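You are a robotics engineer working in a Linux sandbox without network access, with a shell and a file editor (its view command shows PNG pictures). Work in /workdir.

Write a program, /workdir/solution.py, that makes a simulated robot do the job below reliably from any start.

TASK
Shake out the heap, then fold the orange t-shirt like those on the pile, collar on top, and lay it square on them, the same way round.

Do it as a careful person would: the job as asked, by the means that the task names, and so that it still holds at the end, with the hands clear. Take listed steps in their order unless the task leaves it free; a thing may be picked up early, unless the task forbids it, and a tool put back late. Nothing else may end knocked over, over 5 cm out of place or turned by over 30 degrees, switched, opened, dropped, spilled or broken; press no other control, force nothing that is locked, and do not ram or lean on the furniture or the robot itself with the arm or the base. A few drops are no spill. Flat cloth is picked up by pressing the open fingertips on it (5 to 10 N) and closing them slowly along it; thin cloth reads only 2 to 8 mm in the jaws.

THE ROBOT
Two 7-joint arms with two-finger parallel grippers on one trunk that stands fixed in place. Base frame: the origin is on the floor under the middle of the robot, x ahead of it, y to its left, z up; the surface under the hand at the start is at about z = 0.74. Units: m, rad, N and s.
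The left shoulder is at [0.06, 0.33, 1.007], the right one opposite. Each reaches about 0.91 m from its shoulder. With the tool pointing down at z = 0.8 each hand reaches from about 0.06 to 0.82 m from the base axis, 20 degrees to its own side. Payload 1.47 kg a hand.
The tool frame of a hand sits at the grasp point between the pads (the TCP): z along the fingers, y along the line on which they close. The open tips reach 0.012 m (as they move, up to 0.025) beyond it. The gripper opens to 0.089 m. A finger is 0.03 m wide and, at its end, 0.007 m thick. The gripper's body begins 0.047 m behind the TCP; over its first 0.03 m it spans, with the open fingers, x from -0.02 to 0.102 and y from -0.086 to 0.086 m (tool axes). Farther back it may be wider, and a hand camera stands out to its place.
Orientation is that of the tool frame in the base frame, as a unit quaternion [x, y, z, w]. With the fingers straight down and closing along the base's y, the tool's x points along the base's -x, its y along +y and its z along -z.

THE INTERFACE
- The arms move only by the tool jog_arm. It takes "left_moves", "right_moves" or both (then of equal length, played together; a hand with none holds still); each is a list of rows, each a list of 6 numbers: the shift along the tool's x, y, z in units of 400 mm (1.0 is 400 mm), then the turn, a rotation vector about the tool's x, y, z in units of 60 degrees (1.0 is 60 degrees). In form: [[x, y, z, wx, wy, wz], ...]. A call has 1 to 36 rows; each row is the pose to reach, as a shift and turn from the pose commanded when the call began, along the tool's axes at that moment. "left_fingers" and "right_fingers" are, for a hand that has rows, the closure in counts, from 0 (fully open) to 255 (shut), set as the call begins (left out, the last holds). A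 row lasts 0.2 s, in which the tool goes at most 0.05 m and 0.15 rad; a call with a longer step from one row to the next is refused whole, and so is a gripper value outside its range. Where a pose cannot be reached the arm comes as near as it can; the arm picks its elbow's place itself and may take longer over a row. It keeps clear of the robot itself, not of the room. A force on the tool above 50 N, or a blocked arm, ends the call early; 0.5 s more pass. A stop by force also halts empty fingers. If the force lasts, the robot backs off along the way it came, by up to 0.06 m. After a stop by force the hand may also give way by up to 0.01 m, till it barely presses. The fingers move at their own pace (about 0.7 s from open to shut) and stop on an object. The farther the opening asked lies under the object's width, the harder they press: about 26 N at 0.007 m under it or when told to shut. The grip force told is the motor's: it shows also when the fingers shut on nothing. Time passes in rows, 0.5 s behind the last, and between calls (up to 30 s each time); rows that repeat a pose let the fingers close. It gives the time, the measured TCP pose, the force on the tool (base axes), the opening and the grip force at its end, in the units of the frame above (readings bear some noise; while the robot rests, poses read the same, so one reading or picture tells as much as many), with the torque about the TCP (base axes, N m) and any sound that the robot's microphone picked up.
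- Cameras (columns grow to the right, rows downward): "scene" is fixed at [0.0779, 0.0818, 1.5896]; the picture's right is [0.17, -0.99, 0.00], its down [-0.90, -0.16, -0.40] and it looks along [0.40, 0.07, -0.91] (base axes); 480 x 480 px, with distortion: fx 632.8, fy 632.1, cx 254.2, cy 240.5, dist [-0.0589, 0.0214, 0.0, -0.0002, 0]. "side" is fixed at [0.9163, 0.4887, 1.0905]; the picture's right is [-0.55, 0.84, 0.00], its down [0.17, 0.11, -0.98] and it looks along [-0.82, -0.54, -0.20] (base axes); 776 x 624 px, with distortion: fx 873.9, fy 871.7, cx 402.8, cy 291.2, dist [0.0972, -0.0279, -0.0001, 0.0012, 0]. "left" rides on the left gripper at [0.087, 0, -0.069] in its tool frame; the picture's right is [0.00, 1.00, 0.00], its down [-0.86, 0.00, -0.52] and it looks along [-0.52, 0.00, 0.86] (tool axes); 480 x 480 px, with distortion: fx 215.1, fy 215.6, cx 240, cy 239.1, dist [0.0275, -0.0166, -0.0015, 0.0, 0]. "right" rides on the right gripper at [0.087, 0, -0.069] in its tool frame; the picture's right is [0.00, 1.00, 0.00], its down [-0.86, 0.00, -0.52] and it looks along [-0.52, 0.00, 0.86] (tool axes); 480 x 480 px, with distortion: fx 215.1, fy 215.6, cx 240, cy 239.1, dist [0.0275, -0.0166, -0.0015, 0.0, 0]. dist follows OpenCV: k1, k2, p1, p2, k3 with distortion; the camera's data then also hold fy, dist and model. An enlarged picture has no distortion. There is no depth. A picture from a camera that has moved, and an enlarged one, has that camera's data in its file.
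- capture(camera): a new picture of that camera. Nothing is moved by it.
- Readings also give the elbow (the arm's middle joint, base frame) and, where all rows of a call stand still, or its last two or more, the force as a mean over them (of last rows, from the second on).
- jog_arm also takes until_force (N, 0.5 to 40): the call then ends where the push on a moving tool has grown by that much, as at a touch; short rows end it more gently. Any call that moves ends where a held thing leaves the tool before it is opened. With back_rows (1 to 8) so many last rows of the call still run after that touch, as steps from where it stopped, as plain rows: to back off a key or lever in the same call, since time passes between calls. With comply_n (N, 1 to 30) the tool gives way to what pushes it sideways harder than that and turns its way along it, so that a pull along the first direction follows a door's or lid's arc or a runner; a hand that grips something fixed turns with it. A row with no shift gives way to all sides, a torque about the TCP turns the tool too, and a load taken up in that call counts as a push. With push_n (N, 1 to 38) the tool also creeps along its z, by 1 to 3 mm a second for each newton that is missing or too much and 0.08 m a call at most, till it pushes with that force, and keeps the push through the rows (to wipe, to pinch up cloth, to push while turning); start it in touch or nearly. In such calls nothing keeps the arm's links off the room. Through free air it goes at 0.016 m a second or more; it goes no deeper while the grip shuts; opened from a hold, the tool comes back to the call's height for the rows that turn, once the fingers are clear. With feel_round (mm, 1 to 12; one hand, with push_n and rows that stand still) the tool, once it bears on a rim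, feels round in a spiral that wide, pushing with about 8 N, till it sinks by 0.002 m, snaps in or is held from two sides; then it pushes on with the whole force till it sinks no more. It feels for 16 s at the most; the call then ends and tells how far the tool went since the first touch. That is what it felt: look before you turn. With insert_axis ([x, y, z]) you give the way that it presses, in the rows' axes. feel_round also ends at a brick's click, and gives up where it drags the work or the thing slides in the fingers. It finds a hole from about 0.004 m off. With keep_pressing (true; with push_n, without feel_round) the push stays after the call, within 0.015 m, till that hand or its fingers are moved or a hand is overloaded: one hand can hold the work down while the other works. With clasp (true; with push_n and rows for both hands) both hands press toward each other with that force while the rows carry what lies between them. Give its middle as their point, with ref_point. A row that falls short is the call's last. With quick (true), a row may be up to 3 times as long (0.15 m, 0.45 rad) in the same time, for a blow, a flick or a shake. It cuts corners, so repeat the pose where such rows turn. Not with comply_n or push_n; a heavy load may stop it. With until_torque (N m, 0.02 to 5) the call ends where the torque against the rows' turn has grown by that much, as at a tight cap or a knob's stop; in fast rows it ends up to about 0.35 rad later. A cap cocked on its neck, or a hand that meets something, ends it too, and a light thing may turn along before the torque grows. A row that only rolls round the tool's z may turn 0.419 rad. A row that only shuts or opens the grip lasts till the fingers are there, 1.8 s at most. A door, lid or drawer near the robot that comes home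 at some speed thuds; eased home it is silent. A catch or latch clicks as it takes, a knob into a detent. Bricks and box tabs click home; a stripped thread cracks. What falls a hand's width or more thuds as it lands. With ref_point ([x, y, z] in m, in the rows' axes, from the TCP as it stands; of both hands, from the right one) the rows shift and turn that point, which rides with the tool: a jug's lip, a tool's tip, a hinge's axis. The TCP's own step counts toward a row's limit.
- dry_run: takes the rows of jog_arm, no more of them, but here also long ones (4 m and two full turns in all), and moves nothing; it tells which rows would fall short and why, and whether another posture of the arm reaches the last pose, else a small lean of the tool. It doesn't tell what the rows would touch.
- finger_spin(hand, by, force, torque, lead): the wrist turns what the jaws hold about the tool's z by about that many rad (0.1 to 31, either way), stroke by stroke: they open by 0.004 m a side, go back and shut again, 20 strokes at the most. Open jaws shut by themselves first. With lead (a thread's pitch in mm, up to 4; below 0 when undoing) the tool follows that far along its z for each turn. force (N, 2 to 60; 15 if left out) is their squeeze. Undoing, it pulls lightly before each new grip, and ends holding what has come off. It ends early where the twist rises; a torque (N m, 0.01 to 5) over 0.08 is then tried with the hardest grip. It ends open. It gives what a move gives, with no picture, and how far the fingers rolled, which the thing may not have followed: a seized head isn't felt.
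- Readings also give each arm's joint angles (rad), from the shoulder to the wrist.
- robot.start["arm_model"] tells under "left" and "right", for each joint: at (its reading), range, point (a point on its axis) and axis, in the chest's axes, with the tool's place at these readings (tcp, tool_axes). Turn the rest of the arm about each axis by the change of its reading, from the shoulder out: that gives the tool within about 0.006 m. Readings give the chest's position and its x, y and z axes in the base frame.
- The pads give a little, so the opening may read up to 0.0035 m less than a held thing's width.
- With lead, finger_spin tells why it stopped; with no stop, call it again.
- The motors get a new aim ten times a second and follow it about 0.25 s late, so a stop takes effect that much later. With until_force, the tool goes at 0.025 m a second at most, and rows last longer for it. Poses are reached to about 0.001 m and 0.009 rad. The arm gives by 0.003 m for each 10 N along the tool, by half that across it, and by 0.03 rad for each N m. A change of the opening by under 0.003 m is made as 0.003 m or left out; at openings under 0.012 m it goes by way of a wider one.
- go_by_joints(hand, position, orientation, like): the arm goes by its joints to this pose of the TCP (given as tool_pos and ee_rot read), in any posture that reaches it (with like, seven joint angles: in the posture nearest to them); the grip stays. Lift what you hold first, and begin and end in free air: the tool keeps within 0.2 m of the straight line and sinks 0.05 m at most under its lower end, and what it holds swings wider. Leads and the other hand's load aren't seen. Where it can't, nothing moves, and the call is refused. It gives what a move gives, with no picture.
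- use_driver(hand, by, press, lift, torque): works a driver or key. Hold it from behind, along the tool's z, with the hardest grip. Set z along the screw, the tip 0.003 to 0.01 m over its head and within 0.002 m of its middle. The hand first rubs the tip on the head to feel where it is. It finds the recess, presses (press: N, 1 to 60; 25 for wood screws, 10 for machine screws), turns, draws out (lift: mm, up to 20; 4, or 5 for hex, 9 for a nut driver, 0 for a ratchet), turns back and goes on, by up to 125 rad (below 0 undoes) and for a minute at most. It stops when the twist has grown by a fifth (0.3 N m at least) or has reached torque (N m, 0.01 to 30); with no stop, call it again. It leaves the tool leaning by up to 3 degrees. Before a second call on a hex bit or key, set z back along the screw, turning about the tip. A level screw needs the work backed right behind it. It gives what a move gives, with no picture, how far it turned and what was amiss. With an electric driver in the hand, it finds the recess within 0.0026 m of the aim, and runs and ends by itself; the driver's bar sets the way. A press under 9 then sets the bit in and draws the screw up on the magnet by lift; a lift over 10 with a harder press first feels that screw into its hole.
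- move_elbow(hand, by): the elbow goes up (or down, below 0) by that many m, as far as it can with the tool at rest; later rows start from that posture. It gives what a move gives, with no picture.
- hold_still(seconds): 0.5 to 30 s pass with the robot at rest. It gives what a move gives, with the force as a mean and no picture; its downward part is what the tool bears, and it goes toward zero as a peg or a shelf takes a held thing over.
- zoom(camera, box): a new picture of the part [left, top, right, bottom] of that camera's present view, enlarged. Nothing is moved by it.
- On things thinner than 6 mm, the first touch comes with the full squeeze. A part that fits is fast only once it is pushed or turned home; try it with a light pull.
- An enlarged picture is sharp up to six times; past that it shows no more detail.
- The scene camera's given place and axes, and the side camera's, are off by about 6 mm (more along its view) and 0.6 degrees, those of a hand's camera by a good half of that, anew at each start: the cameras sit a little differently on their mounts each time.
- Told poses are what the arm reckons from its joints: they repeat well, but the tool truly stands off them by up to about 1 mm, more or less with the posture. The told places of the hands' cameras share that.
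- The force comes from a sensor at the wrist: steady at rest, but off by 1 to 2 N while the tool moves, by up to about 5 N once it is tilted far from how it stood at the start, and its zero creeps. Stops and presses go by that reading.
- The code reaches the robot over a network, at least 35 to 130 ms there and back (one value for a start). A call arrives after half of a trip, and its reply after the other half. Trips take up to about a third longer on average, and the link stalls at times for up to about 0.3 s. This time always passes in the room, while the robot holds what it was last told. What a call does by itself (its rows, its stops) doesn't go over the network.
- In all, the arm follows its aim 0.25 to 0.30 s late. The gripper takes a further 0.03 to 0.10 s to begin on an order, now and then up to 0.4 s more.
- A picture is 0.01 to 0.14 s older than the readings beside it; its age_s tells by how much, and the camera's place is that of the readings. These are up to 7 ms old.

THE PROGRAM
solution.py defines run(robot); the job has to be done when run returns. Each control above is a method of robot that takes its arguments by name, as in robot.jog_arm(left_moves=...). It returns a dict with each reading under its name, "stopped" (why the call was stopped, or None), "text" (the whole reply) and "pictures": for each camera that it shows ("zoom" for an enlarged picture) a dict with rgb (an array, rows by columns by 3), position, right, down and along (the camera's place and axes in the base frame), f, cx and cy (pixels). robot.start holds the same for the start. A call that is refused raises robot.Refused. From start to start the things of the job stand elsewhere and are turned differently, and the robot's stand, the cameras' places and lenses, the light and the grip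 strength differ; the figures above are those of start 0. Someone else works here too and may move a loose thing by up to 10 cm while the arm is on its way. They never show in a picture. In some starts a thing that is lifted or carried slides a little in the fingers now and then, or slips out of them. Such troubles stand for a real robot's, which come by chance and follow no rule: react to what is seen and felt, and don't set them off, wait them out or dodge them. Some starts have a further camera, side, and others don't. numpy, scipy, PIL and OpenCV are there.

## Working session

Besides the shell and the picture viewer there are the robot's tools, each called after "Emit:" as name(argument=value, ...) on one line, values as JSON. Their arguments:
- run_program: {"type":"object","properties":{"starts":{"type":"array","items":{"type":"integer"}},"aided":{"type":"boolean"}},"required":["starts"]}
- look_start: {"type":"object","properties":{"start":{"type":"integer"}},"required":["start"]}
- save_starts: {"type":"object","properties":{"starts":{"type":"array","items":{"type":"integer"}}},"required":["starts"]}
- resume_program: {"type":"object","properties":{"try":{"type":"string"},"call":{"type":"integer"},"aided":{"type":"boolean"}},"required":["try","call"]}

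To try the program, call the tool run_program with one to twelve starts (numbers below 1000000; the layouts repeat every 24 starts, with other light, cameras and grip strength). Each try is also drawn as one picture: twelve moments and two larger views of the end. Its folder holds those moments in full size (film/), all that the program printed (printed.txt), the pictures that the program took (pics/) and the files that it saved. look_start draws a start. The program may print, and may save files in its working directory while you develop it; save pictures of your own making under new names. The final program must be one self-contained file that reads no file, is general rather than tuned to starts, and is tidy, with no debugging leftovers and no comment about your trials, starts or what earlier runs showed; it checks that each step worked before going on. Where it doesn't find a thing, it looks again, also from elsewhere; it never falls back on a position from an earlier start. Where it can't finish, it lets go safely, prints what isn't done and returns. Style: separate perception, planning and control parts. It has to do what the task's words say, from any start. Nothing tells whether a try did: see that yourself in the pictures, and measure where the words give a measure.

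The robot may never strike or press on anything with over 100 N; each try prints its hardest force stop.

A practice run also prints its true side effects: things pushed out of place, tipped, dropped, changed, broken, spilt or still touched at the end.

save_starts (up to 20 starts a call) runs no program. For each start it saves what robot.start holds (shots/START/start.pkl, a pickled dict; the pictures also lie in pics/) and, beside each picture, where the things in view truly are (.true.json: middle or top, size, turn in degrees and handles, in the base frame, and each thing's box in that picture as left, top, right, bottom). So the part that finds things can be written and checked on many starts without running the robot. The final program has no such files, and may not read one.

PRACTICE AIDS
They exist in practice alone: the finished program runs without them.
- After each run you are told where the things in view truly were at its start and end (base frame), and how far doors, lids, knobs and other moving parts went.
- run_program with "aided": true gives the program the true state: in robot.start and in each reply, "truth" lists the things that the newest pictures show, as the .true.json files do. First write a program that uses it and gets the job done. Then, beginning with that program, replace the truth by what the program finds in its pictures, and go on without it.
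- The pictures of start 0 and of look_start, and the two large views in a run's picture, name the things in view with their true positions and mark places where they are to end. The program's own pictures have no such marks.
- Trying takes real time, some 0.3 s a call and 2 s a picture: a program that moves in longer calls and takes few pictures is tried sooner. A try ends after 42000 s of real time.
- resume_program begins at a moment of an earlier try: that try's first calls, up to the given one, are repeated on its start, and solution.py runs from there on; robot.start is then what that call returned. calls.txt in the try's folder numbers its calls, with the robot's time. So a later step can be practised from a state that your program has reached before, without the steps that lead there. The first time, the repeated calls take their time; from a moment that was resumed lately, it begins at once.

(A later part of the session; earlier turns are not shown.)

```bash
cd /workdir; for n in 30 40; do echo == $n; grep -E "^  = (find_hem|flat_shirt|first_fold|folded_strip|lies_neatly|shake)|PRINT|STOP|REFUSED|PIC" runs/021_start$n/log.txt | grep -v "check_unmoved\|as much as" | sed -E 's/\[\(.orange.*//; s/\[\(.box.*//; s/see_shirt\/look//' | cut -c1-130 | tr '\n' ';' | cut -c1-4500; echo; done
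```

```text
== 30
3 PIC v01 survey/scan ;4 PIC v02 survey/scan ;10 PIC v03 survey/cloth_on_pile/look ;12 PIC v04 survey/cloth_on_pile/look ;14 PIC v05  ;  = shake 0.18894702382296108 [];36 PIC v07  ;  = find_hem ('box', [0.639, -0.044], [-1.65, 0.0, 0.303]) [];  = shake 0.1380667035029987 [];61 PIC v09  ;  = find_hem ('box', [0.429, -0.084], [0.039, 0.0, 0.282]) [];  = flat_shirt ('box', [0.621, -0.092], [-0.101, 0.385, 0.282]) [];89 PIC v11  ;  = first_fold ('box', [0.624, 0.069], [-0.094, 0.418, 0.0]) [];118 PIC v13  ;  = folded_strip ('box', [0.617, -0.011], [-0.129, 0.429, 0.161]) [];120 PIC v14 lay_on_pile/see_pile/cloth_on_pile/look ;125 PIC v15 lay_on_pile/slide_pile/see_pile/cloth_on_pile/look ;145 PIC v17 lay_on_pile/cloth_on_pile/look ;  = lies_neatly False ;147 PIC v18 take_off_pile/make_room/see_pile/cloth_on_pile/look ;152 PIC v19 take_off_pile/make_room/slide_pile/see_pile/cloth_on_pile/look ;162 PIC v20  ;  = shake 0.12 [];180 PIC v22  ;182 PIC v23  ;  = find_hem None [];  = shake 0.17697057370656752 [];203 PIC v25  ;  = find_hem None [];213 PIC v26  ;215 PIC v27  ;  = find_hem None [];  = shake 0.12 [];234 PIC v29  ;  = find_hem None [];  = shake 0.2092645719557839 [];255 PIC v31  ;  = find_hem ('box', [0.636, 0.011], [-1.51, 0.0, 0.279]) [];  = shake 0.12867661076722153 [];282 PIC v33  ;  = find_hem ('box', [0.409, -0.072], [-0.035, 0.0, 0.284]) [];  = flat_shirt ('box', [0.617, -0.077], [0.041, 0.415, 0.284]) [];  = shake 0.19305222436440542 [];303 PIC v35  ;  = find_hem ('box', [0.559, 0.006], [-1.366, 0.0, 0.3]) [];  = shake 0.13826601817172657 [];328 PIC v37  ;  = find_hem ('box', [0.429, -0.06], [0.013, 0.0, 0.312]) [];  = flat_shirt None [];  = find_hem ('box', [0.429, -0.06], [0.013, 0.0, 0.312]) [];  = shake 0.14220798698926335 [];348 PIC v39  ;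  = find_hem ('box', [0.431, -0.059], [-0.032, 0.0, 0.315]) [];  = flat_shirt None [];  = shake 0.20624834485804766 [];369 PIC v41  ;  = find_hem None [];380 PIC v42  ;382 PIC v43  ;  = find_hem None [];  = shake 0.2047700487663884 [];407 PIC v45  ;409 PIC v46  ;  = find_hem None [];419 PIC v47  ;421 PIC v48  ;  = find_hem None [];  = shake 0.2000948976039274 [];

== 40
3 PIC v01 survey/scan ;4 PIC v02 survey/scan ;8 PIC v03 survey/cloth_on_pile/look ;10 PIC v04 survey/cloth_on_pile/look ;12 PIC v05  ;  = shake 0.1912435651322797 [];33 PIC v07  ;  = find_hem ('box', [0.567, 0.053], [-1.502, 0.0, 0.307]) [];  = shake 0.1397073768870506 [];58 PIC v09  ;  = find_hem ('box', [0.281, -0.014], [0.006, 0.0, 0.311]) [];  = flat_shirt ('box', [0.493, -0.014], [-0.032, 0.424, 0.311]) [];89 PIC v11  ;  = first_fold ('box', [0.483, 0.124], [0.034, 0.443, 0.0]) [];118 PIC v13  ;  = folded_strip ('box', [0.487, 0.026], [-0.039, 0.449, 0.161]) [];121 PIC v14 lay_on_pile/see_pile/cloth_on_pile/look ;126 PIC v15 lay_on_pile/slide_pile/see_pile/cloth_on_pile/look ;146 PIC v17 lay_on_pile/cloth_on_pile/look ;  = lies_neatly False ;148 PIC v18 take_off_pile/make_room/see_pile/cloth_on_pile/look ;153 PIC v19 take_off_pile/make_room/slide_pile/see_pile/cloth_on_pile/look ;164 PIC v20  ;166 PIC v21  ;  = shake 0.20570641947451923 [];190 PIC v23  ;  = find_hem None [];  = shake 0.17205231677921395 [];211 PIC v25  ;  = find_hem None [];  = shake 0.20683569150037748 [];233 PIC v27  ;  = find_hem None [];243 PIC v28  ;245 PIC v29  ;  = find_hem None [];  = shake 0.1916435648045246 [];267 PIC v31  ;  = find_hem None [];277 PIC v32  ;279 PIC v33  ;  = find_hem None [];  = shake 0.21521459435228613 [];302 PIC v35  ;  = find_hem None [];  = shake 0.22781421605667776 [];325 PIC v37  ;  = find_hem None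 [];  = shake 0.22365921437413178 [];347 PIC v39  ;  = find_hem ('box', [0.549, 0.098], [-1.485, 0.0, 0.316]) [];  = shake 0.1449979924415421 [];373 PIC v41  ;  = find_hem ('box', [0.28, -0.02], [-0.042, 0.0, 0.312]) [];  = flat_shirt ('box', [0.493, -0.025], [-0.04, 0.426, 0.312]) [];  = shake 0.1958161633523618 [];394 PIC v43  ;  = find_hem ('box', [0.49, 0.1], [-1.399, 0.0, 0.287]) [];  = shake 0.13069099156669342 [];420 PIC v45  ;  = find_hem ('box', [0.281, -0.015], [0.019, 0.0, 0.323]) [];  = flat_shirt ('box', [0.484, -0.027], [-0.045, 0.407, 0.323]) [];449 PIC v47  ;  = first_fold ('box', [0.466, 0.102], [-0.016, 0.449, 0.0]) [];
```

```bash
cd /workdir && ls && ls runs | tail -30 && wc -l dev/main.py
```

```text
__pycache__
dev
mk.sh
mk2.sh
pics
runs
shots
solution.py
start0
view
019_start22
019_start4
019_start5
019_start7
019_start8
019_start9
020_start0
020_start1
020_start10
020_start12
020_start15
020_start17
020_start18
020_start20
020_start21
020_start23
020_start3
020_start6
021_start24
021_start25
021_start26
021_start28
021_start29
021_start30
021_start31
021_start32
021_start38
021_start40
021_start43
021_start46
1051 dev/main.py
```

```bash
cd /workdir && sed -n 1,420p dev/main.py
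```

```text
"""Shake out a crumpled t-shirt, fold it like those on the pile and lay it on them.

The shirt is shaken out by its cuffs and then by its hem, and laid flat, face up, collar far.
Each side is folded under. The strip is picked up across its middle and laid down doubled on
the pile. That takes both hands, so the pile's board is slid within their reach and back again.

A pose is [x, y, z, yaw, lean x, lean y]: the fingertips, the heading of the hand's camera side,
and the angle by which the fingers swing from straight down towards x and y.
"""
import enum
import itertools
import math
from contextlib import suppress
from typing import NamedTuple

import cv2
import numpy as np
from scipy import ndimage
from scipy.spatial.transform import Rotation

HANDS = ("left", "right")
SIDE = {"left": 1, "right": -1}
OTHER = {"left": "right", "right": "left"}
SHOULDER = {hand: np.array([0.06, 0.33 * SIDE[hand], 1.007]) for hand in HANDS}
X, Y = np.eye(2)
TABLE_Z = 0.74
TIP = 0.024             # the shut fingertips beyond the TCP
OPEN = 0.089
BOARD_RIM = 0.018       # the board round the shirts of the pile
VIEW_HEIGHT = 0.48
NARROWER = 0.015        # the strip against the pile: the side folds ease out when it is doubled
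HALF_SPAN = 0.033       # each hand from the strip's middle line, where it holds the side folded under
HALF_TILT = 0.36        # keeps the two wrists apart there
HALF_OPEN = 0.052
FIRST_DRAG = 0.03
MOST_STEPS = 20


class Trouble(Exception):
    """A step did not work."""


# ---------------------------------------------------------------- geometry

def unit(angle):
    return np.array([math.cos(angle), math.sin(angle)])


def perp(vector):
    return np.array([-vector[1], vector[0]])


def heading(vector):
    return math.atan2(vector[1], vector[0])


def wrap(angle):
    return (angle + math.pi) % (2 * math.pi) - math.pi


def norm(vector):
    return float(np.linalg.norm(vector))


def turn(vector):
    return Rotation.from_rotvec(vector).as_matrix()


class Table(NamedTuple):
    """The x of the near edge and the y of the left edge."""
    near: float
    left: float


class Box(NamedTuple):
    """A level rectangle: its middle, the heading of its length, and its size."""
    centre: np.ndarray
    angle: float
    length: float = 0.0
    width: float = 0.0

    def at(self, along, across):
        return self.centre + along * unit(self.angle) + across * perp(unit(self.angle))

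    def local(self, points):
        return (points - self.centre) @ np.column_stack([unit(self.angle), perp(unit(self.angle))])

    def corners(self, rim=0.0):
        return np.array([self.at(a * (self.length / 2 + rim), b * (self.width / 2 + rim))
                         for a in (1, -1) for b in (1, -1)])


def box_round(points, angle):
    frame = Box(np.zeros(2), angle)
    local = frame.local(points)
    low, high = local.min(0), local.max(0)
    return Box(frame.at(*(low + high) / 2), angle, *(high - low))


# ---------------------------------------------------------------- perception

class TopView:
    """A picture redrawn from straight above on a level plane; rows run along x, columns along y."""

    def __init__(self, picture, low, high, height, cell=0.001):
        self.eye, self.low, self.cell, self.height = picture["position"], np.array(low, float), cell, height
        self.x, self.y = np.meshgrid(*(np.arange(a, b, cell) for a, b in zip(low, high)), indexing="ij")
        rays = np.dstack([self.x, self.y, np.full(self.x.shape, TABLE_Z + height)]) - self.eye
        depth = np.maximum(rays @ picture["along"], 1e-3)
        col = (rays @ picture["right"] / depth * picture["f"] + picture["cx"]).astype("f4")
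        row = (rays @ picture["down"] / depth * picture["f"] + picture["cy"]).astype("f4")
        rows, cols = picture["rgb"].shape[:2]
        self.seen = (col > 0) & (col < cols - 1) & (row > 0) & (row < rows - 1)
        self.hidden = np.zeros_like(self.seen)
        smooth = cv2.GaussianBlur(picture["rgb"].astype("f4"), (0, 0), 0.8)
        self.rgb = cv2.remap(smooth, col, row, cv2.INTER_LINEAR)

    def hide(self, outline, height, rim):
        """Leaves out a thing that stands on the table with that outline and height."""
        top = self.eye[:2] + (outline - self.eye[:2]) / (1 - height / (self.eye[2] - TABLE_Z))
        cells = ((np.vstack([outline, top]) - self.low) / self.cell).round().astype("i4")
        covered = cv2.fillConvexPoly(np.zeros(self.seen.shape, "u1"), cv2.convexHull(cells[:, [1, 0]].copy()), 1)
        if covered.any():
            self.hidden |= ndimage.distance_transform_edt(covered == 0) * self.cell < rim

    def redness(self):
        return (self.rgb[..., 0] - self.rgb[..., 1]) / (self.rgb.sum(2) + 10)

    def on(self, table):
        return self.seen & (self.x > table.near + 0.012) & (self.y < table.left - 0.018)

    def orange_area(self, table):
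        """How much of the table is plainly covered by cloth, but for what is left out."""
        return (self.on(table) & ~self.hidden & (self.redness() > 0.14) & (self.rgb[..., 0] > 70)).sum() * self.cell ** 2

    def cloth(self, table):
        """Where the view shows orange cloth. Sunlight bleaches it, and the floor is nearly as red."""
        r, g, b = self.rgb.transpose(2, 0, 1)
        red, on_table = self.redness(), self.on(table)
        sure = on_table & (red > 0.1) & (r < 245)
        typical = np.median(red[sure]) if sure.sum() > 100 else 0.25
        bare = on_table & (r > 200) & (r - b < 32)
        tint = max(0.0, np.median((r - b)[bare])) if bare.sum() > 0.05 * on_table.sum() else 0.0
        faintest = 32 if self.height > 0.02 else 9      # the pile's board is faintly warm too
        bleached = r - b > tint + np.interp(r, (200, 240, 250, 253), (65, 45, 32, faintest))
        unlike_floor = self.seen & (red > 0.6 * typical) & (r - g > 2.4 * (g - b))
        return np.where(on_table, (red > 0.5 * typical) | (r > 200) & bleached, unlike_floor) & ~self.hidden

    def blobs(self, table, least=0.008):
        """The filled patches of cloth of at least that area, largest first."""
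        cloth = ndimage.binary_opening(self.cloth(table), iterations=2)
        cloth = ndimage.binary_closing(cloth, iterations=max(1, round(0.004 / self.cell)))
        labels, count = ndimage.label(ndimage.binary_fill_holes(cloth))
        sizes = np.bincount(labels.ravel(), minlength=count + 1)[1:] * self.cell ** 2
        return [Blob(self, labels == k + 1) for k in np.argsort(-sizes) if sizes[k] >= least]


class Blob:
    """One patch of cloth: its points, its area, the area of its print and its outline, anticlockwise."""

    def __init__(self, view, mask):
        self.points = np.column_stack([view.x[mask], view.y[mask]])
        self.centre = self.points.mean(0)
        self.area = len(self.points) * view.cell ** 2
        self.printed = (mask & (view.redness() < 0.05)).sum() * view.cell ** 2
        contours = cv2.findContours(mask.astype("u1"), cv2.RETR_EXTERNAL, cv2.CHAIN_APPROX_NONE)[0]
        self.outline = view.low + max(contours, key=len)[:, 0, ::-1] * view.cell

    def farthest(self, direction):
        return self.outline[(self.outline @ direction).argmax()]


def top_view(picture, place, height=0.005, cell=0.001):
    return TopView(picture, place - 0.35, place + 0.35, height, cell)


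def camera_error(straight, sideways):
    """How far a camera misplaces things at yaw 0, from one place seen so and a quarter turn clockwise."""
    difference = straight - sideways
    return (difference - perp(difference)) / 2


def overview(pictures):
    """One wide top view, each half from the hand camera on that side."""
    left, view = (TopView(pictures[hand], (0.12, -1.0), (0.95, 0.75), 0.0, 0.003) for hand in HANDS)
    use = left.seen & ((view.y > 0.1) | ~view.seen)
    view.rgb[use] = left.rgb[use]
    view.seen |= use
    return view


def find_table(view):
    """The near left corner that best parts the grey top from the brown floor."""
    r, g, b = view.rgb.transpose(2, 0, 1)
    total = r + g + b + 10
    grey = ((g - b) / total < 0.018) & (total > 0.35 * np.median(total[view.seen]))
    not_cloth = r - g < 2.2 * (g - b) + 20
    score = np.where(grey, 1.0, -1.0) * (view.seen & not_cloth)
    inside = score[::-1].cumsum(0)[::-1].cumsum(1)
    corner = np.unravel_index(inside.argmax(), inside.shape)
    return Table(view.x[corner], view.y[corner])


def side_line(blob, box, side, start=-0.3, end=0.3):
    """Slope and offset, in the box's frame, of one long side between two parts of its length."""
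    along, across = box.local(blob.outline).T
    stations = np.linspace(start, end, 25) * box.length
    near = abs(along - stations[:, None]) < 0.003
    edge = side * np.where(near, side * across, -np.inf).max(1)
    weight = np.ones(len(edge))
    for _ in range(4):
        line = np.polyfit(stations, edge, 1, w=weight)
        weight = 1 / np.hypot(1, (edge - np.polyval(line, stations)) / 0.004)
    return line


def squared_box(blob, angle):
    """The box round the blob, turned from about that angle to lie along its long sides."""
    for _ in range(2):
        box = box_round(blob.outline, angle)
        angle += np.mean([side_line(blob, box, side)[0] for side in (1, -1)])
    return box_round(blob.outline, wrap(angle))


def folded_side(blob, side, angle):
    """The flat box along one side that is folded under, level with the cloth; None if it is untidy."""
    box = box_round(blob.outline, angle)
    box = box_round(blob.outline, angle + side_line(blob, box, side, -0.4, 0.35)[0])
    offset = side_line(blob, box, side, -0.4, 0.35)[1]
    tidy = box.width / 2 - side * offset < 0.035 and abs(box.angle) < 0.35
    return box._replace(centre=box.at(0, offset), width=0.0) if tidy else None


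def first_fold(blob, width):
    """The left side, if it is folded under to suit a strip of that width."""
    edge = folded_side(blob, 1, 0.0)
    return edge if edge and abs(edge.local(collar_point(blob, edge.angle))[1] + width / 2) < 0.024 else None


def folded_strip(blob, width):
    """The shirt with both sides folded under, if it is about that wide and has its collar in the middle."""
    box = squared_box(blob, 0.0)
    left, right = (side_line(blob, box, side, -0.2, 0.2)[1] for side in (1, -1))
    strip = box._replace(centre=box.at(0, (left + right) / 2), width=left - right)
    tidy = all(folded_side(blob, side, strip.angle) for side in (1, -1))
    centred = abs(strip.local(collar_point(blob, strip.angle))[1]) < 0.024
    return strip if tidy and centred and abs(strip.width - width) < 0.022 else None


def lies_neatly(blob, pile):
    """Whether the shirt on the pile keeps to the pile's edges and has its collar in the middle."""
    local, size = pile.local(blob.outline), np.array([pile.length, pile.width])
    flush = (abs(local).max(0) < size / 2 + 0.03).all() and (np.ptp(local, axis=0) < size + 0.035).all()
    return flush and abs(pile.local(collar_point(blob, pile.angle))[1]) < 0.03


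def folded_box(blob):
    """The box of a folded shirt, headed to its collar: the sloping shoulders leave that end emptier."""
    boxes = [box_round(blob.outline, angle) for angle in np.arange(0, math.pi, 0.02)]
    tightest = min((box for box in boxes if box.length >= box.width), key=lambda box: box.length * box.width)
    box = squared_box(blob, tightest.angle)
    along = box.local(blob.points)[:, 0] / box.length
    return box._replace(angle=wrap(box.angle + math.pi)) if (along > 0.43).sum() > (along < -0.43).sum() else box


def squareness(blob):
    size = cv2.minAreaRect(blob.outline.astype("f4"))[1]
    return blob.area / (size[0] * size[1])


def corner_at(blob, place):
    """The outline's point at that place, and the heading of the edge that leaves it clockwise."""
    start = np.linalg.norm(blob.outline - place, axis=1).argmin()
    edge = np.roll(blob.outline, -start - 1, axis=0)[::-1][4:35]
    return blob.outline[start], heading(edge[15:].mean(0) - edge[:15].mean(0))


def loose_ends(blob, table, held):
    """The two corners on the table that lie farthest apart, other than the two that were last held."""
    line = blob.outline[::3]
    chord = np.linalg.norm(np.roll(line, 8, axis=0) - np.roll(line, -8, axis=0), axis=1)
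    fresh = np.ones(len(line), bool)
    for place in held:
        fresh &= (np.linalg.norm(line - place, axis=1) > 0.1) & (chord < 0.043)
    on_table = (line[:, 0] > table.near + 0.01) & (line[:, 1] < table.left - 0.01)
    apart = np.linalg.norm(line[:, None] - line, axis=2) * (on_table[:, None] & on_table)
    apart *= np.where(fresh[:, None] | fresh, 1.0, 0.1)
    return [corner_at(blob, line[k]) for k in np.unravel_index(apart.argmax(), apart.shape)]


def cuffs(blob, body):
    return [corner_at(blob, blob.farthest(unit(body.angle + side * 1.3))) for side in (1, -1)]


def find_hem(blob, facing):
    """The hem on that side of the cloth, as a flat box headed into the shirt; None if it isn't laid bare."""
    for _ in range(2):
        first, second = (blob.farthest(facing + 0.8 * side * perp(facing)) for side in (1, -1))
        facing = perp(second - first) / max(norm(second - first), 1e-6)
    hem = Box((first + second) / 2, heading(-facing), 0.0, norm(second - first))
    along, across = hem.local(blob.outline).T
    edge = (abs(across) < hem.width / 2 - 0.03) & (along < 0.08)
    sides = (along > 0.03) & (along < 0.055)
    straight = edge.any() and abs(along[edge]).max() < 0.03
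    square = sides.any() and abs(abs(across[sides]) - hem.width / 2).max() < 0.05
    return hem if 0.25 < hem.width < 0.36 and straight and square else None


def collar_point(blob, angle):
    """Midway between the collar's two tips, which end the cloth in about that direction."""
    pairs = [[blob.farthest(unit(angle + tilt + side)) for side in (0.12, -0.12)] for tilt in np.arange(-0.2, 0.21, 0.05)]
    pairs = [pair for pair in pairs if 0.07 < norm(pair[0] - pair[1]) < 0.13] or pairs
    return max((np.mean(pair, axis=0) for pair in pairs), key=lambda middle: middle @ unit(angle))


def flat_shirt(blob):
    """The body of a shirt that lies flat with its collar far; None if it lies otherwise."""
    hem = find_hem(blob, -X)
    if hem is None:
        return None
    collar = collar_point(blob, hem.angle)
    body = Box((hem.centre + collar) / 2, heading(collar - hem.centre), norm(collar - hem.centre), hem.width)
    waist = np.mean([np.polyval(side_line(blob, body, side, -0.4, -0.05), -body.length / 4) for side in (1, -1)])
    body = body._replace(centre=body.at(0, waist / 1.5), angle=body.angle - waist / (0.75 * body.length))
    along, across = body.local(blob.outline).T
    shoulders = across[abs(along - 0.27 * body.length) < 0.02]
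    spread = len(shoulders) and min(shoulders.max(), -shoulders.min()) > 0.44 * body.width
    return body if spread and body.length > 1.25 * body.width else None


# ---------------------------------------------------------------- planning: the arms

def pose(xy, height, yaw, lean=(0, 0)):
    return np.array([xy[0], xy[1], TABLE_Z + height, yaw, lean[0], lean[1]], float)


def shifted(p, by=(0, 0), up=0.0):
    return p + [by[0], by[1], up, 0, 0, 0]


def tool_axes(p):
    return turn([p[5], -p[4], 0]) @ turn([0, 0, p[3]]) @ np.diag([1.0, -1.0, -1.0])


def tcp(p):
    return p[:3] - TIP * tool_axes(p)[:, 2]


def wrist(hand, p):
    """The wrist's centre, from the shoulder."""
    fingers = tool_axes(p)[:, 2]
    flange = p[:3] - (0.247 + TIP) * fingers - SHOULDER[hand]
    outward = flange - (flange @ fingers) * fingers
    return flange - 0.076 * outward / max(norm(outward), 1e-6)


def in_reach(hand, p):
    return norm(wrist(hand, p)) <= 0.632


def span(hand, xy):
    return norm(xy - SHOULDER[hand][:2])


def reaching(hand, p, level=False):
    """The pose with the least added lean that the arm reaches; level keeps both fingertips equally high."""
    limit = 0.622 if level else 0.63
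    if norm(wrist(hand, p)) <= limit:
        return p
    out = p[:2] - SHOULDER[hand][:2]
    way = unit(p[3]) * np.sign(unit(p[3]) @ out) if level else out / norm(out)
    leans = np.arange(0, 0.91 if p[2] < TABLE_Z + 0.12 else 1.31, 0.1)
    spans = np.minimum.accumulate([norm(wrist(hand, p + [0, 0, 0, 0, *way * k])) for k in leans])
    lean = np.interp(-limit, -spans, leans) if spans[-1] < limit else leans[spans.argmin()]
    return p + [0, 0, 0, 0, *way * lean]


def upright_posture(hand, p):
    """Joint angles near those that reach the pose with the elbow straight above the arm."""
    upper, fore = 0.2977, 0.3512
    w = wrist(hand, p)
    far = min(norm(w), upper + fore - 1e-4)
    bend = math.pi - math.acos((upper ** 2 + fore ** 2 - far ** 2) / (2 * upper * fore))
    rise = math.asin(w[2] / norm(w)) + math.acos((upper ** 2 + far ** 2 - fore ** 2) / (2 * upper * far))
    return [-SIDE[hand] * heading(w), 1.394 - rise, 0, bend + 0.4, 0, 1.2, SIDE[hand] * (p[3] - heading(w))]


def touch_pose(xy, yaw, hand):
    return reaching(hand, pose(xy, 0, yaw), level=True)


def view_pose(xy, height, yaw=0.0):
    """Puts the hand's camera about that high above the place."""
    return pose(xy - unit(yaw) * (0.03 + 0.145 * height), height - 0.09, yaw, 0.28 * unit(yaw))


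def parked(hand, xy):
    """Out of the other hand's way while that is over the place."""
    return pose([max(0.42, xy[0] - 0.15), xy[1] + SIDE[hand] * 0.42], 0.3, 0, 0.1 * X)


def ready_poses(grips, first):
    """Above and beside the grips. A hand that has to wait for the first one keeps well away."""
    return {hand: shifted(p, SIDE[hand] * 0.3 * Y - 0.12 * X if first == OTHER[hand] else SIDE[hand] * 0.09 * Y, 0.2)
            for hand, p in grips.items()}


def both(make, *waypoints):
    return {hand: [make(hand, *point) for point in waypoints] for hand in HANDS}


# ---------------------------------------------------------------- planning: the shirt

class Site(NamedTuple):
    """Where on the free part of the table the shirt is worked."""
    sideways: np.ndarray    # the hem's middle after the first shake
    flat: np.ndarray        # the hem's middle after the second
    strip: float            # the y of the middle line once the sides are folded
```

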